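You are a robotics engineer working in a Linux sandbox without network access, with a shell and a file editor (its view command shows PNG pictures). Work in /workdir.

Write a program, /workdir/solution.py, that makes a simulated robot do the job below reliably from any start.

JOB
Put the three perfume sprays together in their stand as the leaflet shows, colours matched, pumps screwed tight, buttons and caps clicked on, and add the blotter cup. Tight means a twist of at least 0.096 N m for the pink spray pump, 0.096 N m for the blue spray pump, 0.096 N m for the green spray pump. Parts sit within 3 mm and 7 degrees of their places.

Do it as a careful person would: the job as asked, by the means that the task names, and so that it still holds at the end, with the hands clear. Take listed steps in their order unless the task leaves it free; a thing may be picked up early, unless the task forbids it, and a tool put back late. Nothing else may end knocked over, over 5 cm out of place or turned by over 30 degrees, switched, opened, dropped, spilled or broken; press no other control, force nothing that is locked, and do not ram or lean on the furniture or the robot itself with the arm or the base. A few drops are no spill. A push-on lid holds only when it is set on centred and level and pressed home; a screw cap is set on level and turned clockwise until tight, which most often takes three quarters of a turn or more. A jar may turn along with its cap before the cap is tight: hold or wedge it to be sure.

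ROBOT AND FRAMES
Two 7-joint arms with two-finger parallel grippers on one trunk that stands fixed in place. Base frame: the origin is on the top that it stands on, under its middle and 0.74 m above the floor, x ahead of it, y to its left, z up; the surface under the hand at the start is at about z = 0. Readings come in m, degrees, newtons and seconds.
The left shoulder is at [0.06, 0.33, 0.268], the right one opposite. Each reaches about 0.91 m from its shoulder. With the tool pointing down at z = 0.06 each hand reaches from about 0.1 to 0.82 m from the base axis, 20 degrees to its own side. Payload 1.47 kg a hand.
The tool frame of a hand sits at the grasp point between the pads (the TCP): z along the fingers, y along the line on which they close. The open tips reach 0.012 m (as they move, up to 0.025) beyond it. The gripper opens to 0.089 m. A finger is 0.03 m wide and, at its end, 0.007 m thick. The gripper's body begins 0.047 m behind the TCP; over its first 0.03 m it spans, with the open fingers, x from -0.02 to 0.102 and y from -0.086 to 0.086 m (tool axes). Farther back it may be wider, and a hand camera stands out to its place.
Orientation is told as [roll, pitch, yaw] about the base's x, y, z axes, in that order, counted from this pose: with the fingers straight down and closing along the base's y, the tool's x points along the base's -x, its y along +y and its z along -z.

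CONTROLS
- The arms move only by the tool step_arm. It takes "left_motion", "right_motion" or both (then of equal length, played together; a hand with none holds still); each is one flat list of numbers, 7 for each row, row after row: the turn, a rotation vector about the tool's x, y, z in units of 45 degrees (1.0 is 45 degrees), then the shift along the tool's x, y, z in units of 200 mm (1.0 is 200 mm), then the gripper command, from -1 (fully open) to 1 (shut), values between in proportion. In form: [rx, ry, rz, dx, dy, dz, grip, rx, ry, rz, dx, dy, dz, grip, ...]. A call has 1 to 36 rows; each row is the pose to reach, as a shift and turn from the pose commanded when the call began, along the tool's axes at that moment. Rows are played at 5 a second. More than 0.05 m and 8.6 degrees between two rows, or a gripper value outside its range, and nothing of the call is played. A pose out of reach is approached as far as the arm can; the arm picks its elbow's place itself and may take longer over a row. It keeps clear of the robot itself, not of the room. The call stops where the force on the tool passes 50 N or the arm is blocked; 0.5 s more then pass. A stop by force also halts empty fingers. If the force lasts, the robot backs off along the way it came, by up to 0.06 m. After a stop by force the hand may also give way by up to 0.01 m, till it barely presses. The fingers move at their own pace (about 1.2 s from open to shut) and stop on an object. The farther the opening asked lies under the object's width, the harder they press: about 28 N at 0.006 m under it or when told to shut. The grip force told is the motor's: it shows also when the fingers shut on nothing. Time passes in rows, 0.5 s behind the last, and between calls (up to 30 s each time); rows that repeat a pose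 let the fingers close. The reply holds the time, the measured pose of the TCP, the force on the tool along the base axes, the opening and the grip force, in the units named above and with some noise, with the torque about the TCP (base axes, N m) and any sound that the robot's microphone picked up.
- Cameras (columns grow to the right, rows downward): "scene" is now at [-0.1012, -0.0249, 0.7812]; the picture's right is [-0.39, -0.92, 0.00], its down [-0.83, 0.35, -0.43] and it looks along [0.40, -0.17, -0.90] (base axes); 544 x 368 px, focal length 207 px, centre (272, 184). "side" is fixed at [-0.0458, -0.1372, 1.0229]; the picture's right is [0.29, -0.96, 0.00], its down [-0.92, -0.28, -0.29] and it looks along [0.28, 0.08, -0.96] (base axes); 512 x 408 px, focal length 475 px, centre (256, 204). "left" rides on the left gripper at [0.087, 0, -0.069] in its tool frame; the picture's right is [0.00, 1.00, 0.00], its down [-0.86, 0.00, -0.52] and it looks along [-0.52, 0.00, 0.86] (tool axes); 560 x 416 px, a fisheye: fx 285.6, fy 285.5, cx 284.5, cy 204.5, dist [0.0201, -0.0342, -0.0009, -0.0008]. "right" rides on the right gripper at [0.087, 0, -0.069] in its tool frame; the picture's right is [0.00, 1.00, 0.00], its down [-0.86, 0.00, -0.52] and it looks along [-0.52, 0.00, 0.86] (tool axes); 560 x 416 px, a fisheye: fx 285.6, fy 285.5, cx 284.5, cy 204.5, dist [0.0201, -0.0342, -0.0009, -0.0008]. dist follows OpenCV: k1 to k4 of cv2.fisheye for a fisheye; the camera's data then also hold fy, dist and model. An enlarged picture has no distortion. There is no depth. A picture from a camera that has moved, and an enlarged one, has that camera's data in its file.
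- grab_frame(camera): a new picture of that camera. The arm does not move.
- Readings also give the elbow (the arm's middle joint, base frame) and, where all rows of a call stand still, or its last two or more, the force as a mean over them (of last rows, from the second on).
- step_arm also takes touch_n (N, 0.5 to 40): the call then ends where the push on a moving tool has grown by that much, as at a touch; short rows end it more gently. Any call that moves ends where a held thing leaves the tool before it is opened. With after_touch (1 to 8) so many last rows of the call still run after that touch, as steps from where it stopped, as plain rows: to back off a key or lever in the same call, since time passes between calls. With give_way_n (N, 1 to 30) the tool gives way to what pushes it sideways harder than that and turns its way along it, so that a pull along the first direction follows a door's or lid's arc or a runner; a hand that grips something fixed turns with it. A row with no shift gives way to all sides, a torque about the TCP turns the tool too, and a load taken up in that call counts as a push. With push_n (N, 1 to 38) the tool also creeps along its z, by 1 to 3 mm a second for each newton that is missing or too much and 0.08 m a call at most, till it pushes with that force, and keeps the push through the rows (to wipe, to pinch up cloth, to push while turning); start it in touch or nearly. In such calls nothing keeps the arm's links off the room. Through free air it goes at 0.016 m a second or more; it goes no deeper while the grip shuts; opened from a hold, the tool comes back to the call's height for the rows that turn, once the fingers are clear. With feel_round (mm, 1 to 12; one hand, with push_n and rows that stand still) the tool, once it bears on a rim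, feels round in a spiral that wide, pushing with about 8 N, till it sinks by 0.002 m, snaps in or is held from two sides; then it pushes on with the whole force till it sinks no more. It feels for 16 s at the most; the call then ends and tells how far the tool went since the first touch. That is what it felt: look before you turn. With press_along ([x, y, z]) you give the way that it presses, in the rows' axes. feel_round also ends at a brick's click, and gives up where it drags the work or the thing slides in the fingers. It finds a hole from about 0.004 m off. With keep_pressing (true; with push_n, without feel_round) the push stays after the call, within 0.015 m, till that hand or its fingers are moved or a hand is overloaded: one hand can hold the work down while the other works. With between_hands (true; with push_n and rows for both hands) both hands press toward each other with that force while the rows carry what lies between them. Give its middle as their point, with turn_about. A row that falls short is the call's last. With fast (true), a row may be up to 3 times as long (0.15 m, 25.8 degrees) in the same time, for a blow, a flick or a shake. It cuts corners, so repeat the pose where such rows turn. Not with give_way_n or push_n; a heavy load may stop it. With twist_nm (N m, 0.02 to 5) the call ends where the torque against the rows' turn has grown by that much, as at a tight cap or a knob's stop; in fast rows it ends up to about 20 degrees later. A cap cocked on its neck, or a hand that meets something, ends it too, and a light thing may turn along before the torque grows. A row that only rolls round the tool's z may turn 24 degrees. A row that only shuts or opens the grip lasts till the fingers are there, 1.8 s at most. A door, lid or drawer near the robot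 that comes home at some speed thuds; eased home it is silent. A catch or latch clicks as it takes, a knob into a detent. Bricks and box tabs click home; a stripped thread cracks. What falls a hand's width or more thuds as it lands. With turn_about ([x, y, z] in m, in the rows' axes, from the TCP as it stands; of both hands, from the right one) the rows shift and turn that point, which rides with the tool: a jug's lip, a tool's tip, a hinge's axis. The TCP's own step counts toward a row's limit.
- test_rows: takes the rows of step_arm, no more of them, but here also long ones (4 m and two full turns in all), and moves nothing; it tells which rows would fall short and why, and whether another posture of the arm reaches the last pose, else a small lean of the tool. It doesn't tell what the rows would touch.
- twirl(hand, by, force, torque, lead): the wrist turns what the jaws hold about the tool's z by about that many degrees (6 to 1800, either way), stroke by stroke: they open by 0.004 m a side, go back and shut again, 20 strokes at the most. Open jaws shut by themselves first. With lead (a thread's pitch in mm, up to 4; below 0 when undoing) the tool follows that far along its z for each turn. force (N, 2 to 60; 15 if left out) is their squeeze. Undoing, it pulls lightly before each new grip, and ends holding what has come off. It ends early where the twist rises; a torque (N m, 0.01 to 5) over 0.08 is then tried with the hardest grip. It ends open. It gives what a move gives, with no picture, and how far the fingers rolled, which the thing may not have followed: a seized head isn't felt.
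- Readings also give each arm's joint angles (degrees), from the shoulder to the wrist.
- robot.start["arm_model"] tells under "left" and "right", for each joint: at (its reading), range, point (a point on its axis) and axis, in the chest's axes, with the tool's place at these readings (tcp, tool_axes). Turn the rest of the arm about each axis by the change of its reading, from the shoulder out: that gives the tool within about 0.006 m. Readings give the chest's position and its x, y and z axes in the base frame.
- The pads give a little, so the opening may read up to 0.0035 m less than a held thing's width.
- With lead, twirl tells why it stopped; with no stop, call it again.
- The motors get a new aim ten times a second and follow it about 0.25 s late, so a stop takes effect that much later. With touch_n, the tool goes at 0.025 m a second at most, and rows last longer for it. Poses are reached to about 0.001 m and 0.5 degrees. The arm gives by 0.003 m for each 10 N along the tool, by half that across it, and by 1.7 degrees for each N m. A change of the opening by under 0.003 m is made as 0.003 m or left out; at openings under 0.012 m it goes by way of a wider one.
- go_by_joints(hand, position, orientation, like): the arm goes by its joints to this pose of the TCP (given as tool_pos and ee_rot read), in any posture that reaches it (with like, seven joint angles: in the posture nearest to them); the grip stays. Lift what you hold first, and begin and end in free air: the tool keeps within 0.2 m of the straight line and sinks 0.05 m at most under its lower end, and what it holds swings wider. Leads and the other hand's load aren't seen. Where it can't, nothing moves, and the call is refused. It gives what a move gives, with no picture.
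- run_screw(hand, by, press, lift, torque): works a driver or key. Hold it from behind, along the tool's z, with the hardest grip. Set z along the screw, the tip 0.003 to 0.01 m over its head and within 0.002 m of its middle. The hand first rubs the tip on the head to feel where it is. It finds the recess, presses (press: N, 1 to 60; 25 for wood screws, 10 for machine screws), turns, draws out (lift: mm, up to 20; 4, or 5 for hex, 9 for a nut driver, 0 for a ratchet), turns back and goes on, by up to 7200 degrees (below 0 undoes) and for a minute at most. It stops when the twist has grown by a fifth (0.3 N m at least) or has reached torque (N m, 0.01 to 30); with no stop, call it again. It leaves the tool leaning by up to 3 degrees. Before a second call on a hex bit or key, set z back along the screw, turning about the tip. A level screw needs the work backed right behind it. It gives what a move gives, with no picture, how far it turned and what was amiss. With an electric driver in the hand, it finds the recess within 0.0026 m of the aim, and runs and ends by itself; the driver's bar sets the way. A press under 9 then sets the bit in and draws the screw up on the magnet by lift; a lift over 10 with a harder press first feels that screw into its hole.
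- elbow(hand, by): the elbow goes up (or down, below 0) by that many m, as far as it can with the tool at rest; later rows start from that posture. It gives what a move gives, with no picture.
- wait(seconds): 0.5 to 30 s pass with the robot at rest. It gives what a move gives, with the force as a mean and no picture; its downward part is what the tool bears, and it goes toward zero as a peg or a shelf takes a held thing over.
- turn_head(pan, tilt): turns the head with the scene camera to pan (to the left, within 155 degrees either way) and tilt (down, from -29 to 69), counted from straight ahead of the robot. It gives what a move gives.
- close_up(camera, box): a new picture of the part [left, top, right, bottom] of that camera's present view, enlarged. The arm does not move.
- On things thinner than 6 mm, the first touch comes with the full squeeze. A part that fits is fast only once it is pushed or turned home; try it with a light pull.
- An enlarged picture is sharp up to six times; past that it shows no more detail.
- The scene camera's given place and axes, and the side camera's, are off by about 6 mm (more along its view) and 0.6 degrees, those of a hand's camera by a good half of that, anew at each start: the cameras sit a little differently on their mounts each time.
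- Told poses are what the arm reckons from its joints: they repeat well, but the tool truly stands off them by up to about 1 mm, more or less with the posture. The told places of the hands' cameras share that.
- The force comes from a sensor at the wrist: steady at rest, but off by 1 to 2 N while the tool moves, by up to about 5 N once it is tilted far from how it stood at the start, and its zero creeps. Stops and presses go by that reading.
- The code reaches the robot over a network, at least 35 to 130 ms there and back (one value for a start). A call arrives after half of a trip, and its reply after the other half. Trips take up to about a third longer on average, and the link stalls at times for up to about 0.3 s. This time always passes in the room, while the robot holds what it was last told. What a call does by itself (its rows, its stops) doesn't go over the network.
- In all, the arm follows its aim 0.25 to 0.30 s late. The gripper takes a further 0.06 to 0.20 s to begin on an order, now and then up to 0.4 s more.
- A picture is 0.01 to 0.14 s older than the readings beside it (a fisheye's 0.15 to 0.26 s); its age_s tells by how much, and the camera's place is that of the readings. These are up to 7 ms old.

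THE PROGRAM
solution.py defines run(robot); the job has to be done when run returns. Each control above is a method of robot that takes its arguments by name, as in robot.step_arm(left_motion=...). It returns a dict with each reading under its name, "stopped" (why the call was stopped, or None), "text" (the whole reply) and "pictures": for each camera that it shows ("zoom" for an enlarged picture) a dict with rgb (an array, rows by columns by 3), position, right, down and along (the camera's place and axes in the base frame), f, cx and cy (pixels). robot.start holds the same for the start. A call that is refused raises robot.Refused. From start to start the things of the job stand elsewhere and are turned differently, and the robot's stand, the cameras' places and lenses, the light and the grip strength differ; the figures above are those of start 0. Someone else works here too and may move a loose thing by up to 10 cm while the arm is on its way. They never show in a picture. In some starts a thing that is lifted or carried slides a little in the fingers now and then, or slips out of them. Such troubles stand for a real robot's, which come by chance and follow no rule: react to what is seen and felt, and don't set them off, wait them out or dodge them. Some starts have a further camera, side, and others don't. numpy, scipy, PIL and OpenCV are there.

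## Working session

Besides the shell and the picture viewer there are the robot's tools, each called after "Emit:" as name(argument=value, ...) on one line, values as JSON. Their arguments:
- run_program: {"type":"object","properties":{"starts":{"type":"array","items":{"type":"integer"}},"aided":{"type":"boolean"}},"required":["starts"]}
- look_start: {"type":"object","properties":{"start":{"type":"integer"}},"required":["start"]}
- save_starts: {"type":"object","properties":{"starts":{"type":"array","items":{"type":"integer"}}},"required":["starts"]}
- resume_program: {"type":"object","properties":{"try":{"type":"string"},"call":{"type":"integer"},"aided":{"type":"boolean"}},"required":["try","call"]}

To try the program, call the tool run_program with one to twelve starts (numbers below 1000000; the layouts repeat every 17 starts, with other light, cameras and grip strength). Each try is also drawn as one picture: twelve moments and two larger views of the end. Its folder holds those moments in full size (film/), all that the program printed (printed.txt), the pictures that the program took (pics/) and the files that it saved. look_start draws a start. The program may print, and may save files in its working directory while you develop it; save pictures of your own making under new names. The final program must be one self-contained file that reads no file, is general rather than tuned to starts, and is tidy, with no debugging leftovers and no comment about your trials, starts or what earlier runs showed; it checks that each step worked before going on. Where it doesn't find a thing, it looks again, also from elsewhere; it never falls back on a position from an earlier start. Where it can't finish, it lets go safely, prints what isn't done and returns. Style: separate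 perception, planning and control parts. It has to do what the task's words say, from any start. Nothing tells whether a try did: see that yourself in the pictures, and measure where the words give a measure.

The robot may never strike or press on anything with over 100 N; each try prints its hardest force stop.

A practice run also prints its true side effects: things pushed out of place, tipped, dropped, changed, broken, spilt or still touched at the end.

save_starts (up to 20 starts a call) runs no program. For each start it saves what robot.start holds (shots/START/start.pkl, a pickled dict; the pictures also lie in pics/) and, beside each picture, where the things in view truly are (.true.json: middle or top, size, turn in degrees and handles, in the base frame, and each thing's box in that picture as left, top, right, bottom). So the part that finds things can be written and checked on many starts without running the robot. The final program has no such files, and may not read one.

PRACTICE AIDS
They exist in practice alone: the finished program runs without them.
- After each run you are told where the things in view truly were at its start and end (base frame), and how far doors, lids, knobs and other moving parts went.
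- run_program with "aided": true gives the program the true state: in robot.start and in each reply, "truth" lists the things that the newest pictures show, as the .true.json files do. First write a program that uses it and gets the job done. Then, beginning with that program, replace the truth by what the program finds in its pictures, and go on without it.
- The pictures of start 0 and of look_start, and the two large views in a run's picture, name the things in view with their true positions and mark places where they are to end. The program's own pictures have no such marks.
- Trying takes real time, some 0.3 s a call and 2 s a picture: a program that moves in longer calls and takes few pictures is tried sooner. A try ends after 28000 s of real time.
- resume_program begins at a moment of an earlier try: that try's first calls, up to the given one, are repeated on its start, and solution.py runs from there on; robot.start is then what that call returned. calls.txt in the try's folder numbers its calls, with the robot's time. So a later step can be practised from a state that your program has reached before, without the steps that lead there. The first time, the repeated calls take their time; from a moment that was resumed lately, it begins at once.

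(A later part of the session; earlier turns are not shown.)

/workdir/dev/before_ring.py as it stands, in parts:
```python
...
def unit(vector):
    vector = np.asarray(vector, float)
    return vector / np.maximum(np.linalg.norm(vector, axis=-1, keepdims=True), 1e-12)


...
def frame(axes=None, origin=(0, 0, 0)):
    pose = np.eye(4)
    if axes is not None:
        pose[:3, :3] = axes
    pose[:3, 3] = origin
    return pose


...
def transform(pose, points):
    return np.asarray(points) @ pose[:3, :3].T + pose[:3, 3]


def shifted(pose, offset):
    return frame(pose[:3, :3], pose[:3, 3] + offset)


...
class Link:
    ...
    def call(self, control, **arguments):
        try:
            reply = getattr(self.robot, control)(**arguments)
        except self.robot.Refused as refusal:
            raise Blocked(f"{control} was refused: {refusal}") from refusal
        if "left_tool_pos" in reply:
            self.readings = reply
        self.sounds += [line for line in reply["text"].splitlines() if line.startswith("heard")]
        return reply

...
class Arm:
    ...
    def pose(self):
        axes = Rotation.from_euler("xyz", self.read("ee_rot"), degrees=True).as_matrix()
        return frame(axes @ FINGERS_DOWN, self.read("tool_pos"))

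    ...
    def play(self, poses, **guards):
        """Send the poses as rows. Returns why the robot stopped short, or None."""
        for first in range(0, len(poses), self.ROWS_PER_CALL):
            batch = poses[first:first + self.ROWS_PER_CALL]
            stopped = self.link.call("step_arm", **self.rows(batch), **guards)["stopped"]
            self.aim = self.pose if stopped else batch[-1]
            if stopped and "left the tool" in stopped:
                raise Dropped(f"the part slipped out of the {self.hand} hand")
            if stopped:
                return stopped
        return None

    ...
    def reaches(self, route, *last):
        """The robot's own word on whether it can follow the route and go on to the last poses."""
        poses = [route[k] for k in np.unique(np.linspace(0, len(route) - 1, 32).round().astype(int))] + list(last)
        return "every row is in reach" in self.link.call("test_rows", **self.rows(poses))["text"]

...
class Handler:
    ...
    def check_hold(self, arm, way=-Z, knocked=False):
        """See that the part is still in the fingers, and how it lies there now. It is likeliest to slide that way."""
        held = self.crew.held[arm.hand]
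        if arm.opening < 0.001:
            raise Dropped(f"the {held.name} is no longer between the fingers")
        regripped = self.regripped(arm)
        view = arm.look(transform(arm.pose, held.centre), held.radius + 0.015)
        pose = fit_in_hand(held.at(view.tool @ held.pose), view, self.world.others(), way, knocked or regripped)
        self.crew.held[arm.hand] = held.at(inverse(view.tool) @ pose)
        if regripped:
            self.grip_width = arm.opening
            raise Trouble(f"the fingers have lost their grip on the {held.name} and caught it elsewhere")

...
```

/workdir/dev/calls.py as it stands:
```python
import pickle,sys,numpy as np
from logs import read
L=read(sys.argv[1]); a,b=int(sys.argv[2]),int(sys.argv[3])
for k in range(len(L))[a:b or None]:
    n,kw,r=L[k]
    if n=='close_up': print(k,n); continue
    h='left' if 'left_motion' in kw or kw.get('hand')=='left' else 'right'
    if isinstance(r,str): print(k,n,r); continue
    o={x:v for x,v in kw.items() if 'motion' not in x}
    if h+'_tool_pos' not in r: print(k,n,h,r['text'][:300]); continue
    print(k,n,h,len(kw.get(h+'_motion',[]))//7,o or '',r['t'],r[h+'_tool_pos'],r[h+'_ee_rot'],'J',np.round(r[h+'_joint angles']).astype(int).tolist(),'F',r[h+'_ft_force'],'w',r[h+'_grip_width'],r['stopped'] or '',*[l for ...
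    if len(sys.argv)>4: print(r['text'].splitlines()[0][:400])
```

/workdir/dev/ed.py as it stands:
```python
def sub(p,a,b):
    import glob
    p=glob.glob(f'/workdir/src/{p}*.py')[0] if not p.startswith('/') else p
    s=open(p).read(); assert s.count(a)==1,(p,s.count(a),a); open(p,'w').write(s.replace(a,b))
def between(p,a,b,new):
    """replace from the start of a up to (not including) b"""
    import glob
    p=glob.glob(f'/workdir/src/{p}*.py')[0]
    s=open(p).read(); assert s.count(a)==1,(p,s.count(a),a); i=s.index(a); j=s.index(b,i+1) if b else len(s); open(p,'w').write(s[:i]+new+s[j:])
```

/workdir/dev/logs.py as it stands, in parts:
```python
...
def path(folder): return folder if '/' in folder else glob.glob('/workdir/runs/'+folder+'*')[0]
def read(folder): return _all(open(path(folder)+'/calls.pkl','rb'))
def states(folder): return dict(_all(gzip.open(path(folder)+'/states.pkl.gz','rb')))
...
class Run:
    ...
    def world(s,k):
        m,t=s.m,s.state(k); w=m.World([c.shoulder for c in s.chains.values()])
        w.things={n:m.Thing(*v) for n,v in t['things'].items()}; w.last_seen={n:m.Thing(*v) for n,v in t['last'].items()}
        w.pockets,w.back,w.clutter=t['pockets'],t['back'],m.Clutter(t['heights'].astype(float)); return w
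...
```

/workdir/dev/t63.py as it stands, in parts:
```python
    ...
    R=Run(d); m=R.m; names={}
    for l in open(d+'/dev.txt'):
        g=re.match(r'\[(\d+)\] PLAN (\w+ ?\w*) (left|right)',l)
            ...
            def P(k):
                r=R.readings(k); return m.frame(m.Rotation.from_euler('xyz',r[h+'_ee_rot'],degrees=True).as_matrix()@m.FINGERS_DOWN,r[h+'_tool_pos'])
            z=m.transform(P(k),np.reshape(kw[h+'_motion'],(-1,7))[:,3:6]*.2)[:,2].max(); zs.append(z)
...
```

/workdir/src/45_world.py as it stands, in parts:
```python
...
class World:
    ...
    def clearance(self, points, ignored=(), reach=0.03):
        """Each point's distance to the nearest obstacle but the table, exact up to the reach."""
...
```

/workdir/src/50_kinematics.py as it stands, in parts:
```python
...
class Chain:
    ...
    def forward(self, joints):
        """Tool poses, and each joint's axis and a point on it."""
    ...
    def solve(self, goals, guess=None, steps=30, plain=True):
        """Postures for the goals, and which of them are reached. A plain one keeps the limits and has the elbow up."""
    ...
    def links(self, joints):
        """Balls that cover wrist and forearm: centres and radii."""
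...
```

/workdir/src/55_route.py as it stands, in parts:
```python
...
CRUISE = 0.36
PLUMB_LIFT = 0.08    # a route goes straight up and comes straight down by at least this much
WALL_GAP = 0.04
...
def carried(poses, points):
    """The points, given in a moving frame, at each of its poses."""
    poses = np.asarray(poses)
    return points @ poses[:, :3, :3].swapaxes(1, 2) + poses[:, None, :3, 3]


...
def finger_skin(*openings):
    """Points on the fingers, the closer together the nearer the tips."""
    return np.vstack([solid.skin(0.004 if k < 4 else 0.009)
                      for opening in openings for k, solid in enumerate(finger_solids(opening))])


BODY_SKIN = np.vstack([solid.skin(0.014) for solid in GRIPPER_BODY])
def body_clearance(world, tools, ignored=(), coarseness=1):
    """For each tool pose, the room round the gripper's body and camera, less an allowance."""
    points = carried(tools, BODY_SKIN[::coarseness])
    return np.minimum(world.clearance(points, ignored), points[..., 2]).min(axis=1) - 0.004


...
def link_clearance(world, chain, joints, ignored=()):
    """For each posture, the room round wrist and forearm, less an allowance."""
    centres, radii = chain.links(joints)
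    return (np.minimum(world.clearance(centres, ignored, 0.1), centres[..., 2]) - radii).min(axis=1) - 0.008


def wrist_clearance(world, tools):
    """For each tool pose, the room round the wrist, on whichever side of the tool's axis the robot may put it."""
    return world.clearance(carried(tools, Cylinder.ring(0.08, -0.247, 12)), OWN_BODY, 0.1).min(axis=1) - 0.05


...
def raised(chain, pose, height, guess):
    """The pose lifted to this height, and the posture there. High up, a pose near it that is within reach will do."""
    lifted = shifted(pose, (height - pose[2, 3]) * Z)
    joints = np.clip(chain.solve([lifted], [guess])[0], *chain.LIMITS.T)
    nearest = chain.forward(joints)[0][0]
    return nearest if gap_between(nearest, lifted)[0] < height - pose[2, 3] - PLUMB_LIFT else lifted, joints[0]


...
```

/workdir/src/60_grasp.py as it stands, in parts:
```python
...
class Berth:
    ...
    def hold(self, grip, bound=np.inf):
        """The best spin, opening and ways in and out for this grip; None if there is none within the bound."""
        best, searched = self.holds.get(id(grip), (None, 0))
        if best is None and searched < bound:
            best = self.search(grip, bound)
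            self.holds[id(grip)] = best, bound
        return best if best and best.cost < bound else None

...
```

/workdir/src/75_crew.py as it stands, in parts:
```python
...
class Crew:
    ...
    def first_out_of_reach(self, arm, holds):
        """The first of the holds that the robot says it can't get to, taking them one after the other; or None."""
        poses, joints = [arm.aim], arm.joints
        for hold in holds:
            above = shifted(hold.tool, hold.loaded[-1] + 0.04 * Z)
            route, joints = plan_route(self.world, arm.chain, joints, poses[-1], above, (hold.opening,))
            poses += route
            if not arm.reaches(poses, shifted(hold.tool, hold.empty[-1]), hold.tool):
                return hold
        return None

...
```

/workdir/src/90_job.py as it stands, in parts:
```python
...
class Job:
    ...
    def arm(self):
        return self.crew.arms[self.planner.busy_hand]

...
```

```bash
cd /workdir && export PYTHONPATH=dev:$PYTHONPATH OMP_NUM_THREADS=1; cat > dev/drops.py <<'E'
import glob,re,sys,os
from logs import *
for d in sorted(glob.glob('runs/0[3-9]*')):
    if not os.path.exists(d+'/dev.txt') or not os.path.exists(d+'/calls.pkl') or d[5:8]<(sys.argv[1:] or ['0'])[0]: continue
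    T=open(d+'/dev.txt').read().splitlines(); L=None; name=None
    for i,l in enumerate(T):
        g=re.match(r'\[(\d+)\] PLAN (\w+ ?\w*) (left|right) \S+ (\S+)',l)
        if g: name,h,fam=g[2],g[3],g[4]
        if 'slipped out' in l or 'no longer between' in l:
            L=L or read(d); k=int(l[1:l.index(']')]); r=next(x[2] for x in L[k::-1] if 'left_tool_pos' in x[2])
            print(d[5:],name,fam,'at',np.round(r[h+'_tool_pos'],2),next((x[x.index('REFOUND'):][:60] for x in T[i:] if 'REFOUND' in x),None))
E
python3 dev/drops.py
```

```text
042_start24 blue pump lean-90 at [0.44 0.15 0.15] REFOUND blue pump [0.336 0.132 0.018] [ 0.74 -0.5  -0.45] ([
042_start34 green cap lean0 at [0.45 0.2  0.24] REFOUND green cap [ 0.371 -0.006  0.014] [-0.  0. -1.] ([0.3
045_start24 green pump fam4/-150 at [0.45 0.29 0.08] REFOUND green pump [0.485 0.064 0.012] [-0.3   0.95 -0.  ] (
045_start24 green pump fam3/90 at [0.49 0.19 0.09] REFOUND pink cap [ 0.175 -0.043  0.013] [-0.  0.  1.] ([0.17
047_start19 pink pump fam2/-90 at [ 0.26 -0.02  0.09] REFOUND pink pump [ 0.268 -0.05   0.018] [ 0.11 -0.88 -0.45]
047_start19 green pump fam0/-30 at [0.33 0.31 0.09] REFOUND green pump [0.401 0.24  0.012] [-0.8   0.59 -0.  ] (
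047_start19 green pump fam0/-90 at [0.39 0.25 0.15] REFOUND green pump [0.426 0.358 0.012] [-0.9  -0.44 -0.  ] (
047_start19 pink cap fam0/-15 at [ 0.42 -0.04  0.11] REFOUND pink cap [ 0.459 -0.042  0.013] [-0.  0.  1.] ([0.46
048_start31 pink pump fam0/60 at [ 0.23 -0.04  0.09] REFOUND pink pump [0.184 0.007 0.012] [ 0.65  0.76 -0.  ] ([
053_start109 pink pump fam2/-90 at [0.49 0.26 0.36] REFOUND pink pump [0.627 0.182 0.012] [0.97 0.26 0.  ] ([0.6
053_start109 blue pump fam0/-90 at [0.43 0.11 0.15] REFOUND blue pump [ 0.417 -0.028  0.012] [-0.34  0.94  0.  ]
053_start115 blue cap fam0/0 at [0.56 0.13 0.09] REFOUND blue cap [0.504 0.073 0.012] [0.68 0.74 0.  ] ([0.50
```

```bash
cd /workdir && export PYTHONPATH=dev:$PYTHONPATH OMP_NUM_THREADS=1; cat > dev/x_route.py <<'E'
def swing(world, chain, ends, postures, skin, shortcut):
    """Poses and postures on the arc between the ends, drawn in by up to the shortcut and kept well off the wall."""
    first, last = postures
    shares = np.linspace(0, 1, 2 + int(np.abs(last - first).max() / 0.1))[:, None]
    postures = first + shares * (last - first)
    across = chain.forward(postures)[0]
    across[:, 2, 3] = np.linspace(ends[0][2, 3], ends[1][2, 3], len(across))
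    centres, radii = chain.links(postures)
    wrists = (centres[:, 0] - chain.shoulder) * (1, 1, 0)
    inward = unit(wrists) * np.clip(np.linalg.norm(wrists, axis=1, keepdims=True) - 0.32, 0, shortcut * np.sin(np.pi * shares))
    farthest = np.maximum(carried(across, np.vstack([skin, BODY_SKIN]))[..., 0].max(axis=1), (centres[..., 0] + radii).max(axis=1))
    inward[:, 0] = np.maximum(inward[:, 0], farthest + WALL_GAP - world.back)
    across[:, :3, 3] -= inward
    across[[0, -1]] = ends
    return across, chain.solve(across, postures, 8)[0]


def plan_route(world, chain, joints, start, goal, openings, held=None):
    ignored = (held.name,) if held else ()
    load = [transform(held.pose, solid.skin(0.01)) for solid in held.solids] if held else []
    skin = np.vstack([finger_skin(*np.round(openings, 2))[::3]] + load)
    levels = np.array([start[2, 3], np.clip(start[2, 3], goal[2, 3], goal[2, 3] + 0.06)])
    guesses = joints, chain.solve([goal])[0][0]
    for height, shortcut in itertools.product([*np.arange(levels.min(), CRUISE, 0.03), CRUISE], SH if held else (0,)):
        heights = np.maximum(levels, height)
        ends, postures = zip(*[raised(chain, *end) for end in zip((start, goal), heights, guesses)])
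        across, postures = swing(world, chain, ends, postures, skin, shortcut)
        points = carried(across, skin)
        room = np.min([np.minimum(world.clearance(points, ignored), points[..., 2]).min(axis=1), wrist_clearance(world, across),
                       body_clearance(world, across, ignored), link_clearance(world, chain, postures, ignored)], axis=0)
        if room.min() > 0.018 or (room.min() > 0.006 and room.min() >= min(room[0], room[-1]) - 0.001):
            break
    rise, fall = [shifted(pose, min(z - pose[2, 3], PLUMB_LIFT) * Z) for pose, z in zip((start, goal), heights)]
    return [rise, *across, fall, goal], postures[-1]
SH=(0,.2)
E
python3 dev/t67.py dev/x_route.py | awk '{ if ($0 ~ /->0\.(2[1-9]|[34])/ || $0 ~ /float64/) print }'
```

```text
7 048_start26 green pump r [0.51 0.24 0.09] [ 0.32 -0.13  0.18] tilt 60,30 z 0.36->0.27 
15 048_start27 pink bottle r [0.19 0.23 0.11] [ 0.22 -0.07  0.12] tilt 15,15 z 0.38->0.38 link-70 link-own-41
33 048_start30 pink pump l [ 0.17 -0.24  0.09] [0.36 0.33 0.08] tilt 15,15 z 0.37->0.37 link-66 link-own-35
78 049_start32 pink bottle r [0.13 0.18 0.11] [ 0.22 -0.    0.12] tilt 15,15 z 0.29->0.29 body2 link14
83 049_start32 blue pump r [0.32 0.31 0.09] [0.29 0.   0.18] tilt 60,30 z 0.33->0.33 link-85
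122 051_start101 pink button l [ 0.13 -0.16  0.09] [0.31 0.09 0.17] tilt 15,15 z 0.30->0.27 body6
124 051_start101 green button l [ 0.25 -0.28  0.09] [ 0.32 -0.03  0.17] tilt 0,0 z 0.30->0.30 body1
135 051_start102 blue pump r [0.3  0.21 0.09] [ 0.28 -0.    0.18] tilt 60,30 z 0.36->0.27 ring-35 link-43 link-own-43
136 051_start102 green pump l [ 0.2  -0.28  0.09] [ 0.28 -0.08  0.17] tilt 30,60 z 0.24->0.36 ring-42 body1 link18 link-own18
141 051_start102 blue cap r [0.16 0.25 0.09] [ 0.26 -0.    0.18] tilt 15,15 z 0.27->0.27 body5
145 051_start103 blue bottle l [ 0.41 -0.16  0.11] [ 0.32 -0.11  0.12] tilt 0,0 z 0.41->0.41 link-71 link-own-10
153 051_start103 blue button l [ 0.16 -0.25  0.09] [ 0.32 -0.11  0.17] tilt 15,15 z 0.27->0.27 body6
165 051_start104 blue pump l [ 0.16 -0.09  0.09] [ 0.32 -0.03  0.18] tilt 15,75 z 0.33->0.33 link-2
231 053_start119 green pump l [ 0.37 -0.13  0.09] [ 0.24 -0.07  0.17] tilt 45,45 z 0.36->0.36 link-14
236 053_start119 blue cap r [0.16 0.25 0.09] [ 0.27 -0.    0.18] tilt 15,15 z 0.27->0.27 body5
258 055_start216 pink pump r [0.35 0.31 0.09] [ 0.34 -0.33  0.42] tilt 60,60 z 0.36->0.42 body7
262 055_start216 green pump l [0.23 0.01 0.09] [ 0.35 -0.07  0.18] tilt 15,75 z 0.33->0.33 link-2
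268 [(0.2, np.float64(0.07)), (0.25, np.float64(0.06)), (0.3, np.float64(0.03)), (0.35, np.float64(0.02))]
```

```bash
cd /workdir && export PYTHONPATH=dev:$PYTHONPATH OMP_NUM_THREADS=1; python3 dev/calls.py 055_start216 568 584 | cut -c1-220; awk -F'[][]' '$2>530 && $2<600' runs/055_start216/dev.txt | grep -v meas | cut -c1-200; echo; awk -F'[][]' '$2>547 && $2<642' runs/055_start215/dev.txt | grep -v meas | cut -c1-150 | head -70
```

```text
568 step_arm left 3  968.1 [0.3483, -0.0677, 0.1309] [-0.5, 75.1, -145.8] J [54, 42, 33, 102, -74, 109, 150] F [-0.7, 1.4, -1.6] w 0.0238 
569 step_arm left 3  969.3 [0.3478, -0.0675, 0.1306] [1.1, 74.9, -144.2] J [54, 42, 33, 102, -74, 109, 150] F [-0.7, 1.5, -1.3] w 0.0238 
570 step_arm left 16 {'touch_n': 3.0} 973.1 [0.3478, -0.0679, 0.0901] [1.0, 75.0, -144.3] J [56, 48, 31, 101, -76, 108, 154] F [-1.0, 2.0, 0.6] w 0.0238 
571 step_arm left 2  974.5 [0.3472, -0.0676, 0.0894] [1.0, 75.0, -144.3] J [55, 48, 32, 101, -76, 108, 154] F [-0.7, 1.8, -1.5] w 0.0382 
572 step_arm left 7  976.1 [0.3038, -0.0982, 0.1041] [1.0, 75.0, -144.2] J [61, 50, 33, 94, -73, 113, 153] F [-1.0, 1.7, -1.9] w 0.0382 
573 close_up
574 test_rows left left hand would fall short: row 2, 3, 4, 5, 6, 7, 8, 9, 10, 11, 12, 13, 14, 15 (row 2: the arm would meet the other arm; short by 0.065 m and 0.0 degrees; another posture of the arm reaches the last po
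575 step_arm left 20  979.1 [0.3035, -0.0978, 0.1186] [0.2, 75.2, -145.1] J [61, 48, 34, 95, -73, 114, 152] F [-0.9, 1.3, -1.1] w 0.0382 
576 step_arm left 8  981.3 [0.2791, -0.0189, 0.1351] [-2.3, 78.2, -147.0] J [56, 38, 37, 113, -67, 114, 159] F [-1.0, 1.5, -1.5] w 0.0382 
577 step_arm left 7  983.3 [0.279, -0.0184, 0.1751] [-2.3, 78.2, -146.9] J [55, 32, 39, 114, -65, 114, 155] F [-0.6, 1.6, -1.9] w 0.0382 
578 test_rows left every row is in reach
579 test_rows left every row is in reach
580 step_arm left 20  989.2 [0.3198, -0.0209, 0.3608] [-27.7, 0.7, 155.4] J [32, 7, 37, 90, -24, 104, 43] F [-0.5, 1.0, -1.3] w 0.0382 
581 step_arm left 10  991.8 [0.3621, -0.057, 0.3607] [0.0, 0.3, 124.9] J [21, 3, 32, 92, -2, 85, -2] F [0.0, 0.8, -1.2] w 0.0382 
582 step_arm left 8  994.0 [0.3622, -0.0569, 0.156] [0.0, 0.0, 124.8] J [17, 11, 36, 119, -8, 53, 3] F [-0.2, 1.3, -1.1] w 0.0382 
583 close_up
[532] PLAN green pump left 4.3 fam0/75 w24 u-9 v5 to[ 0.362 -0.057  0.07 ] | c0.4 tilt15 cam-90 o38 e1 l1 | c2.8 tilt75 cam35 o38 e1 l1 t 908.4
[540]   VETO [False, True] row 33: the arm would meet the robot's body; short by 0.006 m and 0.0 
[540]   UNWIND left left hand would fall short: row 33 (row 33: the arm would meet the robot's body; short by 0.006 m and 0.0 degrees; anoth
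[556]   hold w23.8  truth-belief [0.7,0.2,-0.1] tilt 90 vs 90
[558]   hold w23.8  truth-belief [0.8,-0.6,0.0] tilt 90 vs 90
[566]   hold w23.8  truth-belief [0.0,0.4,0.9] tilt 0 vs 0
[566]   AIM error [-0.4,-0.2]
[570]   feel False short by [0.1,0.3,0.5] F [ 0.2 -2.2 -0.1]
[573]   insp green pump 0.96 1.00 1.00 [0.0,0.0,5.0] err [0.5,0.7,-1.6]
[573] VISIT green pump left c0.2 tilt0 cam-55 o38 e1 l1
[574]   VETO [True] row 2: the arm would meet the other arm; short by 0.065 m and 0.0 degr
[574]   UNWIND left left hand would fall short: row 2, 3, 4, 5, 6, 7, 8, 9, 10, 11, 12, 13, 14, 15 (row 2: the arm would meet the other arm;
[576] Trouble: the left arm fell short of a pose (no stop was told).
[577] VISIT green pump left c0.2 tilt0 cam-55 o38 e1 l1
[583]   insp green pump 0.92 0.98 0.98 [0.0,0.0,5.5] err [0.5,0.7,-1.1]
[591]   twirl True t: 1071.8
[594]   insp green pump 0.99 0.99 0.97 [0.0,0.0,-0.0] err [0.5,0.7,-0.6]
[594] PLAN pink button left 2.4 fam0/-15 w13 u3 v2 to[0.352 0.066 0.085] | c0.3 tilt15 cam0 o27 e1 l1 | c0.4 tilt15 cam-40 o27 e1 l1 t None

[548]   insp green pump 1.00 0.99 0.97 [-0.0,0.0,-0.0] err [-0.8,-0.6,-0.6]
[548] PLAN pink button right 1.6 fam0/0 w13 u0 v5 to[0.332 0.023 0.085] | c0.1 tilt0 cam165 o27 e1 l1 | c0.4 tilt0 cam58 o27 e1 l1 t None
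[562]   hold w12.7  truth-belief [0.2,-0.4,0.5] tilt 0 vs 0
[564]   hold w12.7  truth-belief [-0.1,0.5,0.2] tilt 0 vs 0
[571]   hold w12.7  truth-belief [0.1,-0.3,0.0] tilt 0 vs 0
[571]   AIM error [-0.7,0.0]
[575]   feel True short by [-0.0,0.1,8.3] F [-0.3 -0.2  0.3]
[582]   push 10.0 10.6 over floor 1.8
[584]   hold w12.7  truth-belief [0.4,0.2,-0.2] tilt 1 vs 1
[584]   AIM error [1.5,-0.0]
[588]   feel True short by [0.4,-0.0,8.3] F [-0.  -0.2  0.4]
[595]   push 10.0 11.7 over floor 1.7
[597]   hold w12.7  truth-belief [-0.4,0.3,-0.1] tilt 1 vs 1
[597]   AIM error [-1.4,0.6]
[601]   feel True short by [0.6,0.2,8.6] F [-0.   0.1  0.4]
[607]   push 10.0 10.9 over floor 0.9
[618]   push 42.0 24.0 over floor -1.7
[621]   insp pink button 1.00 1.00 1.00 [0.0,-0.0,2.8] err [-0.4,-0.6,0.2]
[621] VISIT pink button right c0.0 tilt0 cam58 o0 e1 l1
[625]   insp pink button 1.00 1.00 1.00 [0.0,-0.0,3.2] err [-0.4,-0.6,0.6]
[633]   feel True short by [0.1,0.0,5.3] F [-0.1 -0.   1.6]
[640]   push 42.0 15.9 over floor 4.2 snap
```

```bash
cd /workdir && for d in runs/016_* runs/017_* runs/054_*; do echo $d $(stat -c '%w' $d | cut -c12-19) $(ls --time-style=+%H:%M:%S -l $d | awk 'NR>1{printf "%s=%s ",$7,$6}'); done | cut -c1-220; free -m; cat /sys/fs/cgroup/memory.max 2>/dev/null; cat /sys/fs/cgroup/memory.peak 2>/dev/null; nproc
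```

```text
runs/016_start17 05:33:26 calls.txt=00:00:00 dev.txt=05:26:03 film.png=00:00:00 log.pkl=05:26:03 printed.txt=05:24:59 solution.py=05:24:58 views.pkl=05:26:03
runs/016_start18 05:33:26 calls.txt=00:00:00 dev.txt=05:25:39 film.png=00:00:00 log.pkl=05:25:39 printed.txt=05:24:42 solution.py=05:24:42 views.pkl=05:25:39
runs/016_start19 05:33:26 calls.txt=00:00:00 dev.txt=05:26:06 film.png=00:00:00 log.pkl=05:26:06 printed.txt=05:24:59 solution.py=05:24:59 views.pkl=05:26:06
runs/016_start20 05:33:26 calls.txt=00:00:00 dev.txt=05:26:17 film.png=00:00:00 log.pkl=05:26:17 printed.txt=05:25:09 solution.py=05:25:08 views.pkl=05:26:17
runs/016_start21 05:33:26 calls.txt=00:00:00 dev.txt=05:25:46 film.png=00:00:00 log.pkl=05:25:46 printed.txt=05:24:42 solution.py=05:24:42 views.pkl=05:25:46
runs/016_start22 05:33:26 calls.txt=00:00:00 dev.txt=05:26:07 film.png=00:00:00 log.pkl=05:26:07 printed.txt=05:24:59 solution.py=05:24:58 views.pkl=05:26:07
runs/016_start23 05:33:26 calls.txt=00:00:00 dev.txt=05:26:04 film.png=00:00:00 log.pkl=05:26:04 printed.txt=05:24:59 solution.py=05:24:59 views.pkl=05:26:04
runs/016_start24 05:33:26 calls.txt=00:00:00 dev.txt=05:25:49 film.png=00:00:00 log.pkl=05:25:49 printed.txt=05:24:42 solution.py=05:24:42 views.pkl=05:25:49
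runs/016_start25 05:33:26 calls.txt=00:00:00 dev.txt=05:25:47 film.png=00:00:00 log.pkl=05:25:47 printed.txt=05:24:42 solution.py=05:24:42 views.pkl=05:25:47
runs/017_start26 05:33:26 calls.txt=00:00:00 dev.txt=05:27:35 film.png=00:00:00 log.pkl=05:27:35 printed.txt=05:26:39 solution.py=05:26:39 views.pkl=05:27:35
runs/017_start27 05:33:26 calls.txt=00:00:00 dev.txt=05:27:33 film.png=00:00:00 log.pkl=05:27:33 printed.txt=05:26:39 solution.py=05:26:39 views.pkl=05:27:33
runs/017_start28 05:33:26 calls.txt=00:00:00 dev.txt=05:27:44 film.png=00:00:00 log.pkl=05:27:44 printed.txt=05:26:50 solution.py=05:26:49 views.pkl=05:27:44
runs/017_start29 05:33:26 calls.txt=00:00:00 dev.txt=05:27:33 film.png=00:00:00 log.pkl=05:27:33 printed.txt=05:26:39 solution.py=05:26:38 views.pkl=05:27:33
runs/017_start30 05:33:26 calls.txt=00:00:00 dev.txt=05:27:44 film.png=00:00:00 log.pkl=05:27:44 printed.txt=05:26:50 solution.py=05:26:50 views.pkl=05:27:44
runs/017_start31 05:33:26 calls.txt=00:00:00 dev.txt=05:27:33 film.png=00:00:00 log.pkl=05:27:33 printed.txt=05:26:39 solution.py=05:26:39 views.pkl=05:27:33
runs/017_start32 05:33:26 calls.txt=00:00:00 dev.txt=05:27:41 film.png=00:00:00 log.pkl=05:27:41 printed.txt=05:26:50 solution.py=05:26:50 views.pkl=05:27:41
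runs/017_start33 05:33:26 calls.txt=00:00:00 dev.txt=05:27:44 film.png=00:00:00 log.pkl=05:27:44 printed.txt=05:26:50 solution.py=05:26:50 views.pkl=05:27:44
runs/054_start211 10:24:57 calls.txt=00:00:00 film=11:07:04 film.png=00:00:00 pics=11:05:48 printed.txt=11:06:04 solution.py=10:24:57
runs/054_start212 10:24:58 calls.txt=00:00:00 film=11:13:29 film.png=00:00:00 pics=11:12:14 printed.txt=11:12:21 solution.py=10:24:58
runs/054_start215 10:24:58 calls.txt=00:00:00 film=11:09:36 film.png=00:00:00 pics=11:08:27 printed.txt=11:08:43 solution.py=10:24:58
runs/054_start216 10:24:58 calls.txt=00:00:00 film=11:09:49 film.png=00:00:00 pics=11:08:45 printed.txt=11:08:59 solution.py=10:24:58
               total        used        free      shared  buff/cache   available
Mem:            3984         333        3083          13         807        3650
Swap:              0           0           0
2
```

```bash
cd /workdir && export PYTHONPATH=dev:$PYTHONPATH OMP_NUM_THREADS=1; python3 - <<'E'
from ed import *
s=open('src/55_route.py').read()
i=s.index('def plan_route(')
s=s[:i]+'''def swing(world, chain, ends, end_postures, skin, shortcut):
    """Poses and postures on the arc between the ends, drawn in by up to the shortcut and kept well off the wall."""
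    first, last = end_postures
    shares = np.linspace(0, 1, 2 + int(np.abs(last - first).max() / 0.1))[:, None]
    postures = first + shares * (last - first)
    poses = chain.forward(postures)[0]
    poses[:, 2, 3] = np.linspace(ends[0][2, 3], ends[1][2, 3], len(poses))
    centres, radii = chain.links(postures)
    wrists = (centres[:, 0] - chain.shoulder) * (1, 1, 0)
    spare = np.linalg.norm(wrists, axis=1, keepdims=True) - 0.32
    inward = unit(wrists) * np.clip(spare, 0, shortcut * np.sin(np.pi * shares))
    fronts = np.hstack([carried(poses, np.vstack([skin, BODY_SKIN]))[..., 0], centres[..., 0] + radii])
    inward[:, 0] = np.maximum(inward[:, 0], fronts.max(axis=1) + WALL_GAP - world.back)
    poses[:, :3, 3] -= inward
    poses[[0, -1]] = ends
    return poses, chain.solve(poses, postures, 8)[0]


def plan_route(world, chain, joints, start, goal, openings, held=None):
    """Poses that lead up no higher than need be, across and down to the goal; and the posture there.

    held is the thing in the hand, placed in the tool's frame.
    """
    ignored = (held.name,) if held else ()
    load = [transform(held.pose, solid.skin(0.01)) for solid in held.solids] if held else []
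    skin = np.vstack([finger_skin(*np.round(openings, 2))[::3]] + load)
    levels = np.array([start[2, 3], np.clip(start[2, 3], goal[2, 3], goal[2, 3] + 0.06)])
    guesses = joints, chain.solve([goal])[0][0]
    for height, shortcut in itertools.product([*np.arange(levels.min(), CRUISE, 0.03), CRUISE], (0, 0.2)):
        heights = np.maximum(levels, height)
        ends, end_postures = zip(*[raised(chain, *end) for end in zip((start, goal), heights, guesses)])
        across, postures = swing(world, chain, ends, end_postures, skin, shortcut)
        points = carried(across, skin)
        room = np.min([np.minimum(world.clearance(points, ignored), points[..., 2]).min(axis=1), wrist_clearance(world, across),
                       body_clearance(world, across, ignored), link_clearance(world, chain, postures, ignored)], axis=0)
        if room.min() > 0.018 or (room.min() > 0.006 and room.min() >= min(room[0], room[-1]) - 0.001):
            break
    rise, fall = [shifted(pose, min(z - pose[2, 3], PLUMB_LIFT) * Z) for pose, z in zip((start, goal), heights)]
    return [rise, *across, fall, goal], end_postures[1]
'''
open('src/55_route.py','w').write(s)
sub('75','if not arm.reaches(poses, shifted(hold.tool, hold.empty[-1]), hold.tool):','''outside = shifted(hold.tool, hold.empty[-1])
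            if not arm.reaches(poses, shifted(outside, 0.04 * Z), outside, hold.tool):''')
E
cat src/00_head.py src/35_fit.py src/20_solids.py; grep -n "WORK_AREA =\|TALLEST =" src/*.py
```

```text
"""Assemble the perfume spray set with two arms and their hand cameras."""

import collections
import contextlib
import copy
import functools
import itertools

import cv2
import numpy as np
from scipy import ndimage
from scipy.spatial.transform import Rotation




# ----------------------------------------------------------------------------
# Perception: fitting models to pictures
# ----------------------------------------------------------------------------

def hidden(view, points, thing, skip=None, paint=None, margin=0.0012):
    """Which points the thing covers in this view, or backs with the same paint."""
    eye, local = transform(inverse(thing.pose), view.eye), transform(inverse(thing.pose), points)
    lengths = np.linalg.norm(local - eye, axis=1)
    rays = (local - eye) / lengths[:, None]
    covered = np.zeros(len(points), bool)
    for solid in thing.solids:
        nearest = rays @ (solid.centre - eye)
        close = np.linalg.norm(eye + nearest[:, None] * rays - solid.centre, axis=1) < solid.radius + margin
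        if solid is skip or not close.any():
            continue
        steps = nearest[close, None] + np.linspace(-1, 1, int(np.clip(solid.radius / 0.0012, 8, 48))) * solid.radius
        if paint is None or solid.paint != paint:
            steps = np.minimum(steps, lengths[close, None] - margin)
        steps = np.maximum(steps, 0.03)
        covered[close] |= solid.distance(eye + steps[..., None] * rays[close, None]).min(axis=1) < margin
    return covered


def visible_outline(view, thing, others):
    """For each painted solid: its paint, and the outline points and normals that the view can show."""
    blockers = [other for other in others + view.blockers if other.name != thing.name]
    for solid in thing.solids:
        if solid.paint is None:
            continue
        points, normals = outline_samples(view, thing.pose, solid, 160 if solid.radius > 0.05 else 70)
        points = transform(thing.pose, points)
        margin = 0.0006 + 2 * np.linalg.norm(view.eye - thing.centre) / view.f
        keep = view.shows(points, 5) & ~hidden(view, points, thing, solid, solid.paint, margin)
        for other in blockers:
            if keep.any():
                keep[keep] = ~hidden(view, points[keep], other, None, solid.paint, margin)
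        if keep.any():
            yield solid.paint, points[keep], normals[keep]


def edge_gaps(view, paint, points, normals, reach):
    """How far (m) the seen edge lies outside each point, how clear it is, and the way that it is measured."""
    depth = view.depth(points)
    scale = depth / view.f
    pixels = view.project(points)
    offsets, clarity = view.find_edges(pixels, normals, paint, np.clip(reach / np.median(scale), 2.5, 70))
    across = np.column_stack([normals, -((pixels - view.middle) * normals).sum(axis=1) / view.f])
    return offsets * scale, clarity, across @ view.camera[:3, :3].T, scale


def contrast(view, paint, points, normals, shifts, width):
    """For each shift of an outline: how much more of the paint lies inside it than outside, summed."""
    pixels = view.project(points + shifts[:, None])
    across = normals * max(width * view.f / np.median(view.depth(points)), 1.5)
    return (view.sample(view.score(paint), pixels - across) - view.sample(view.score(paint), pixels + across)).sum(axis=1)


def slide_to_outline(thing, views, others, reach):
    """The thing shifted over the table, in coarse steps, to where its outline suits the views best."""
    shifts = lattice(reach, 0.003)
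    merits = sum(contrast(view, paint, points, normals, shifts, 0.003)
                 for view in views for paint, points, normals in visible_outline(view, thing, others))
    return thing.at(shifted(thing.pose, shifts[np.argmax(merits - np.linalg.norm(shifts, axis=1))]))


def robust_step(slopes, gaps, weights, spreads, leeway, moved=0):
    """The change that best closes the gaps. Gaps far beyond their spreads count for little."""
    step = np.zeros(len(leeway))
    for _ in range(5):
        weighted = slopes.T * weights / (1 + ((gaps - slopes @ step) / spreads) ** 2)
        step = np.linalg.solve(weighted @ slopes + np.diag(leeway ** -2), weighted @ gaps - moved / leeway ** 2)
    return step


def nudged(pose, step, pivot):
    """The pose turned by step[3:] about the pivot and shifted by step[:3]."""
    return frame(Rotation.from_rotvec(step[3:]).as_matrix(), pivot + step[:3]) @ shifted(pose, -pivot)


class Fit(collections.namedtuple("Fit", "pose agreement samples misfit")):
    def support(self):
        """The agreement, marked down where little of the outline is in view."""
        return self.agreement * ramp(self.samples, 0, 20)


def fit_thing(thing, views, others, shift, spin, reach, axes=np.eye(3)):
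    """Move the model till its outline lies on the pictures' edges.

    shift (m) and spin (degrees) tell how far its place may be off, along and about the
    axes. The agreement is the share of the visible outline that has an edge close by;
    the misfit is the outline's mean distance from the edges, counted up to a millimetre.
    """
    leeway = np.concatenate([np.broadcast_to(shift, 3), np.radians(np.broadcast_to(spin, 3))]) + 1e-7
    pose, moved, agreeing = thing.pose, np.zeros(6), []
    for search in [max(reach * 0.55 ** k, 0.0015) for k in range(int(np.log(reach / 0.001) / 0.6) + 3)]:
        pivot = transform(pose, thing.solids[0].centre)
        slopes, gaps, weights, spreads, agreeing = [], [], [], [], []
        for view in views:
            for paint, points, normals in visible_outline(view, thing.at(pose), others):
                gap, clarity, across, scale = edge_gaps(view, paint, points, normals, search)
                slopes.append(np.hstack([across @ axes, np.cross(points - pivot, across) @ axes]))
                gaps.append(gap)
                weights.append(ramp(clarity, 0.15, 0.5) / (0.0002 + 0.7 * scale) ** 2)
                spreads.append(np.maximum(0.35 * search, 0.7 * scale))
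                agreeing.append((clarity > 0.2) * ramp(np.abs(gap) / (0.0003 + (0.8 + 0.002 * view.f) * scale), 1.6, 0.4))
        if not gaps:
            return Fit(pose, 0.0, 0, 0.001)
        step = robust_step(*map(np.concatenate, (slopes, gaps, weights, spreads)), leeway, moved)
        moved += step
        pose = nudged(pose, (step.reshape(2, 3) @ axes.T).ravel(), pivot)
    agreeing = np.concatenate(agreeing)
    return Fit(pose, agreeing.mean(), len(agreeing), np.minimum(np.abs(np.concatenate(gaps)), 0.001).mean())


def fit_slab(slab, views, others, shift):
    return fit_thing(slab, views, others, (shift, shift, 0), (0, 0, np.degrees(shift / 0.1)), 1.2 * shift)


def fit_part(part, views, others, shift, spin, rise=0.0):
    """Fit a part that rests on something level: it may have slid and, unless it is round from above, turned."""
    turnable = part.kind == "bottle" or abs(part.axis[2]) < 0.9
    return fit_thing(part, views, others, (shift, shift, rise), (0, 0, spin * turnable), 1.2 * shift)


def fit_across(part, view, others, shift, spin=0.0):
    """Fit a part to one view, keeping its distance from the camera."""
    return fit_thing(part, [view], others, (shift, shift, 0), spin, 1.2 * shift, axes_along(part.centre - view.eye))


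def fit_in_hand(part, view, others, way, knocked):
    """The held part's pose: as it was or, if the view shows it plainly, slid along the way. A knock may also have turned it."""
    def slide(pose, direction, reach):
        return fit_thing(part.at(pose), [view], others, (0, 0, reach), 0, reach, axes_along(direction))

    pads, pivot = view.tool[:3, :3], transform(part.pose, part.solids[0].centre)
    still = slide(part.pose, np.cross(pads[:, 1], pivot - view.eye), 0.002)
    if gap_between(still.pose, part.pose)[0] > 0.0009:
        still = fit_thing(part, [view], others, 0, 0, 0.001)
    if still.agreement > 0.85:
        return part.pose
    way = unit(way - pads[:, 1] * (way @ pads[:, 1]))
    slid = max((slide(shifted(part.pose, far * way), way, 0.003) for far in (0, 0.005, -0.005, 0.01)), key=Fit.support)
    options = [(still.support() + 0.15, part.pose), (slid.support(), slid.pose)]
    for angle in (0, 15, -15) if knocked else ():
        guess = part.at(nudged(slid.pose, np.append(np.zeros(3), np.radians(angle) * pads[:, 1]), pivot))
        turned = fit_thing(guess, [view], others, (0.003, 0, 0.003), (0, 8, 0), 0.005, pads)
        options.append((turned.support() - 0.25, turned.pose))
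    return max(options, key=lambda option: option[0])[1]


# Straight pieces of a finger's outline: two ends and the outward side, as (x, out from the pad, z from the tip).
FINGER_EDGES = np.array([
    [(0.016, 0.003, -0.00252), (0.016, 0.006, -0.00252), (0, 0, 1)],
    [(0.016, 0.00689, -0.005), (0.016, 0.00689, -0.015), (0, 1, 0)],
    [(0.00787, 0.0139, -0.016), (0.00787, 0.0139, -0.029), (0, 1, 0)],
    [(0.011, -0.0002, -0.00169), (-0.011, -0.0002, -0.00169), (0, -1, 0)],
    [(-0.01405, -0.0002, -0.005), (-0.01405, -0.0002, -0.033), (0, -1, 0)],
])


def finger_outline(view):
    """Points on both fingers' outlines, with their normals in the picture."""
    share = np.linspace(0, 1, 8)[:, None, None]
    start, end, outward = FINGER_EDGES.transpose(1, 0, 2)
    line = start + share * (end - start) + (0, view.opening / 2, fingertip(view.opening))
    points, ahead, beside = (transform(view.tool, np.vstack([p.reshape(-1, 3), p.reshape(-1, 3) * (1, -1, 1)]))
                             for p in (line, line + 0.1 * (end - start), line + 0.001 * outward))
    pixels = view.project(points)
    normals = unit((view.project(ahead) - pixels) @ [[0, -1], [1, 0]])
    return points, normals * np.sign(((view.project(beside) - pixels) * normals).sum(axis=1))[:, None]


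def fit_mount(views, mount):
    """The camera's true place on the gripper, from pictures of its own fingers, and how well they agree."""
    leeway = np.array([0.005] * 3 + [np.radians(0.4)] * 3)
    shifts, merits = lattice(0.015, 0.0015, 3), 0
    for view in views:
        view.set_mount(mount)
        merits = merits + contrast(view, "black", *finger_outline(view), -shifts @ view.tool[:3, :3].T, 0.0012)
    moved = np.append(shifts[np.argmax(merits)], np.zeros(3))
    mount = shifted(mount, moved[:3])
    for search in (0.002, 0.002, 0.001, 0.0007, 0.0005):
        slopes, gaps, clear = [], [], []
        for view in views:
            view.set_mount(mount)
            points, normals = finger_outline(view)
            gap, clarity, across, _ = edge_gaps(view, "black", points, normals, search)
            slopes.append(-np.hstack([across @ view.tool[:3, :3], np.cross(points - view.eye, across) @ view.tool[:3, :3]]))
            gaps.append(gap)
            clear.append((clarity > 0.3) & view.shows(points, 5))
        slopes, gaps, clear = map(np.concatenate, (slopes, gaps, clear))
        step = robust_step(slopes, gaps, clear / 0.0001 ** 2, 0.25 * search, leeway, moved)
        moved += step
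        mount = nudged(mount, step, mount[:3, 3])
    return mount, np.mean(clear & (np.abs(gaps) < 0.00015))


def refine_mount(views, mount, things, others):
    """The mount, turned about the fingertips so that one hand's views of the things agree best."""
    pivot = 0.012 * Z
    slopes, gaps, weights = [], [], []
    for view, (k, thing) in itertools.product(views, enumerate(things)):
        for paint, points, normals in visible_outline(view, thing, others) if view.shows(thing.centre) else []:
            gap, clarity, across, scale = edge_gaps(view, paint, points, normals, 0.003)
            slope = np.zeros((len(points), len(things) + 1, 3))
            slope[:, k] = across
            slope[:, -1] = -np.cross(points - transform(view.tool, pivot), across) @ view.tool[:3, :3]
            slopes.append(slope.reshape(len(points), -1))
            gaps.append(gap)
            weights.append(ramp(clarity, 0.15, 0.5) / (0.002 + 2 * scale) ** 2)
    if not gaps:
        return mount
    leeway = np.array([0.003, 0.003, 0.0005] * len(things) + [np.radians(0.4)] * 3)
    step = robust_step(*map(np.concatenate, (slopes, gaps, weights)), 0.001, leeway)
    return nudged(mount, np.append(np.zeros(3), step[-3:]), pivot)


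# ----------------------------------------------------------------------------
# Solids: the convex pieces that every model is made of
# ----------------------------------------------------------------------------

class Box:
    def __init__(self, x, y, z, paint=None, rounding=0.0):
        low, high = np.array([x, y, z], float).T
        self.centre, self.half = (low + high) / 2, (high - low) / 2
        self.paint, self.rounding = paint, rounding
        self.radius = np.linalg.norm(self.half)
        signs = np.array(list(itertools.product((-1, 1), repeat=3)))
        bulges = unit([b for b in itertools.product((0, 1), repeat=3) if any(b)])
        corners = self.half - rounding + rounding * bulges[:7 if rounding else 1]
        self.vertices = self.centre + (signs[:, None] * corners).reshape(-1, 3)

    def distance(self, points):
        over = np.abs(points - self.centre) - self.half + self.rounding
        return (np.linalg.norm(np.maximum(over, 0), axis=-1)
                + np.minimum(over.max(axis=-1), 0) - self.rounding)

    def skin(self, spacing):
        """Points spread over the surface."""
        lines = [np.linspace(-h, h, int(np.ceil(2 * h / spacing)) + 1) for h in self.half]
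        grid = np.stack(np.meshgrid(*lines), -1).reshape(-1, 3)
        return self.centre + grid[np.isclose(np.abs(grid), self.half).any(axis=1)]


class Cylinder:
    """Round about the z axis."""

    def __init__(self, r, z, paint=None, rounding=0.0):
        self.r, self.z, self.paint = r, z, paint
        self.centre, self.half = Z * np.mean(z), (z[1] - z[0]) / 2
        self.radius = np.hypot(r, self.half)
        inset = 0.3 * rounding
        profile = {(r - rounding, 0), (r - inset, inset), (r, rounding)}
        self.vertices = np.vstack([self.ring(radius, end, 48) for radius, rise in sorted(profile)
                                   for end in (z[0] + rise, z[1] - rise)])

    @staticmethod
    def ring(r, z, count):
        angles = np.arange(count) * 2 * np.pi / count
        return np.column_stack([r * np.cos(angles), r * np.sin(angles), np.full(count, z)])

    def distance(self, points):
        side = np.hypot(points[..., 0], points[..., 1]) - self.r
        end = np.abs(points[..., 2] - self.centre[2]) - self.half
        return np.hypot(np.maximum(side, 0), np.maximum(end, 0)) + np.minimum(np.maximum(side, end), 0)

    def skin(self, spacing):
        count = 4 * int(np.ceil(np.pi * self.r / 2 / spacing))
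        levels = np.linspace(*self.z, int(np.ceil(2 * self.half / spacing)) + 1)
        return np.vstack([self.ring(self.r, z, count) for z in levels] + [np.outer(self.z, Z)])
src/25_models.py:10:WORK_AREA = ((-0.08, -0.75), (0.72, 0.85))
src/25_models.py:11:TALLEST = 0.29
```

```bash
cd /workdir && export PYTHONPATH=dev:$PYTHONPATH OMP_NUM_THREADS=1; cp -r src dev/src_pre_mem; grep -n "\.sample(\|\.score(\|\.smooth(\|\.tones(\|unblocked\|\.rgb\|votes(" src/*.py | cut -c1-170; cat dev/ed.py; cat src/10_geometry.py
```

```text
src/30_view.py:34:        self.rgb = np.asarray(picture["rgb"])
src/30_view.py:37:        self.size = np.array(self.rgb.shape[1::-1])
src/30_view.py:38:        self.table = table_tone(self.rgb, usual_tone)
src/30_view.py:83:    def unblocked(self):
src/30_view.py:85:        mask = np.ones(self.rgb.shape[:2], np.uint8)
src/30_view.py:92:        return cv2.GaussianBlur(self.rgb.astype(np.float32), (0, 0), 0.7)
src/30_view.py:96:        return [tone - np.float32(level) for tone, level in zip(log_tones(self.smooth()), self.table)]
src/30_view.py:101:        return PAINTS[paint](*self.tones()).astype(np.float32)
src/30_view.py:108:        profile = self.sample(self.score(paint), pixels[:, None] + along[:, None] * normals[:, None])
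src/30_view.py:117:            colours = self.sample(self.smooth(), pixels[:, None] + (offsets[:, None] + window)[..., None] * normals[:, None])
src/35_fit.py:57:    return (view.sample(view.score(paint), pixels - across) - view.sample(view.score(paint), pixels + across)).sum(axis=1)
src/40_find.py:27:    def votes(self, views, paint, z):
src/40_find.py:29:        seen = sum(self.warp(view, view.unblocked.astype(np.float32), z) for view in views)
src/40_find.py:30:        return sum(self.warp(view, view.score(paint) * view.unblocked, z) for view in views) / (seen + 0.3)
src/40_find.py:48:    widths = (chart.votes(views, "table", 0) > 0.7).sum(axis=0) * chart.cell
src/40_find.py:57:    votes = chart.votes(views, top.paint, top.centre[2] + top.half[2])
src/40_find.py:90:            best = [(view.sample(view.score(colour), view.project(points)) * shown).max(axis=1) for colour in COLOURS]
src/40_find.py:148:    table = cv2.GaussianBlur(chart.votes(views, "table", 0), (0, 0), 10)
src/40_find.py:151:        votes = np.max([cv2.GaussianBlur(chart.votes(views, paint, z), (0, 0), 1.2) for z in heights], axis=0)
src/40_find.py:201:    inner, outer = np.median(view.sample(view.tones()[2], view.project(rings)), axis=1)
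src/45_world.py:26:            label = np.where(view.score("table") > 0.5, 1, foreign).astype(np.uint8)
src/45_world.py:31:            labels.append(np.where(view.score("table") > 0.5, 1, label) * view.unblocked)
def sub(p,a,b):
    import glob
    p=glob.glob(f'/workdir/src/{p}*.py')[0] if not p.startswith('/') else p
    s=open(p).read(); assert s.count(a)==1,(p,s.count(a),a); open(p,'w').write(s.replace(a,b))
def between(p,a,b,new):
    """replace from the start of a up to (not including) b"""
    import glob
    p=glob.glob(f'/workdir/src/{p}*.py')[0]
    s=open(p).read(); assert s.count(a)==1,(p,s.count(a),a); i=s.index(a); j=s.index(b,i+1) if b else len(s); open(p,'w').write(s[:i]+new+s[j:])
# ----------------------------------------------------------------------------
# Geometry
# ----------------------------------------------------------------------------

X, Y, Z = np.eye(3)
FINGERS_DOWN = np.diag([-1.0, 1.0, -1.0])


def unit(vector):
    vector = np.asarray(vector, float)
    return vector / np.maximum(np.linalg.norm(vector, axis=-1, keepdims=True), 1e-12)


def turn(axis, degrees):
    return Rotation.from_rotvec(unit(axis) * np.radians(degrees)).as_matrix()


def nearest_axes(matrix):
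    return Rotation.from_matrix(matrix).as_matrix()


def frame(axes=None, origin=(0, 0, 0)):
    pose = np.eye(4)
    if axes is not None:
        pose[:3, :3] = axes
    pose[:3, 3] = origin
    return pose


def inverse(pose):
    return frame(pose[:3, :3].T, -pose[:3, :3].T @ pose[:3, 3])


def transform(pose, points):
    return np.asarray(points) @ pose[:3, :3].T + pose[:3, 3]


def shifted(pose, offset):
    return frame(pose[:3, :3], pose[:3, 3] + offset)


def heading(vector):
    return np.degrees(np.arctan2(vector[1], vector[0]))


def wrap(degrees):
    return (degrees + 180.0) % 360.0 - 180.0


def angle_between(a, b):
    return np.degrees(np.arccos(np.clip(unit(a) @ unit(b), -1, 1)))


def gap_between(a, b):
    """Distance (m) and turn (degrees) between two poses."""
    return (np.linalg.norm(a[:3, 3] - b[:3, 3]),
            np.degrees(Rotation.from_matrix(a[:3, :3].T @ b[:3, :3]).magnitude()))


def axes_along(z, x_hint=X):
    """Right-handed axes with the given z, and x as near to the hint as can be."""
    z = unit(z)
    y = np.cross(z, x_hint)
    y = unit(y if np.linalg.norm(y) > 1e-6 else np.cross(z, Y))
    return np.column_stack([np.cross(y, z), y, z])


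def tool_axes(yaw, lean=0.0):
    """Fingers down, turned by yaw; a positive lean lifts the camera's side."""
    return turn(Z, yaw) @ turn(Y, lean) @ FINGERS_DOWN


def lattice(reach, step, dimensions=2):
    """Shifts spread evenly over a disc in the level plane, or over a ball."""
    line = np.arange(-round(reach / step), round(reach / step) + 1) * step
    shifts = np.stack(np.meshgrid(line, line, line if dimensions == 3 else 0), -1).reshape(-1, 3)
    return shifts[np.linalg.norm(shifts, axis=1) <= reach + 1e-9]


def blend(a, b, share):
    spin = Rotation.from_matrix(a[:3, :3].T @ b[:3, :3]).as_rotvec()
    return frame(a[:3, :3] @ Rotation.from_rotvec(spin * share).as_matrix(),
                 a[:3, 3] + share * (b[:3, 3] - a[:3, 3]))


def subdivide(poses, length, degrees):
    """The poses after the first, with more in between so that no step is too long."""
    steps = []
    for a, b in zip(poses, poses[1:]):
        distance, angle = gap_between(a, b)
        count = max(1, int(np.ceil(max(distance / length, angle / degrees))))
        steps += [blend(a, b, k / count) for k in range(1, count + 1)]
    return steps
```

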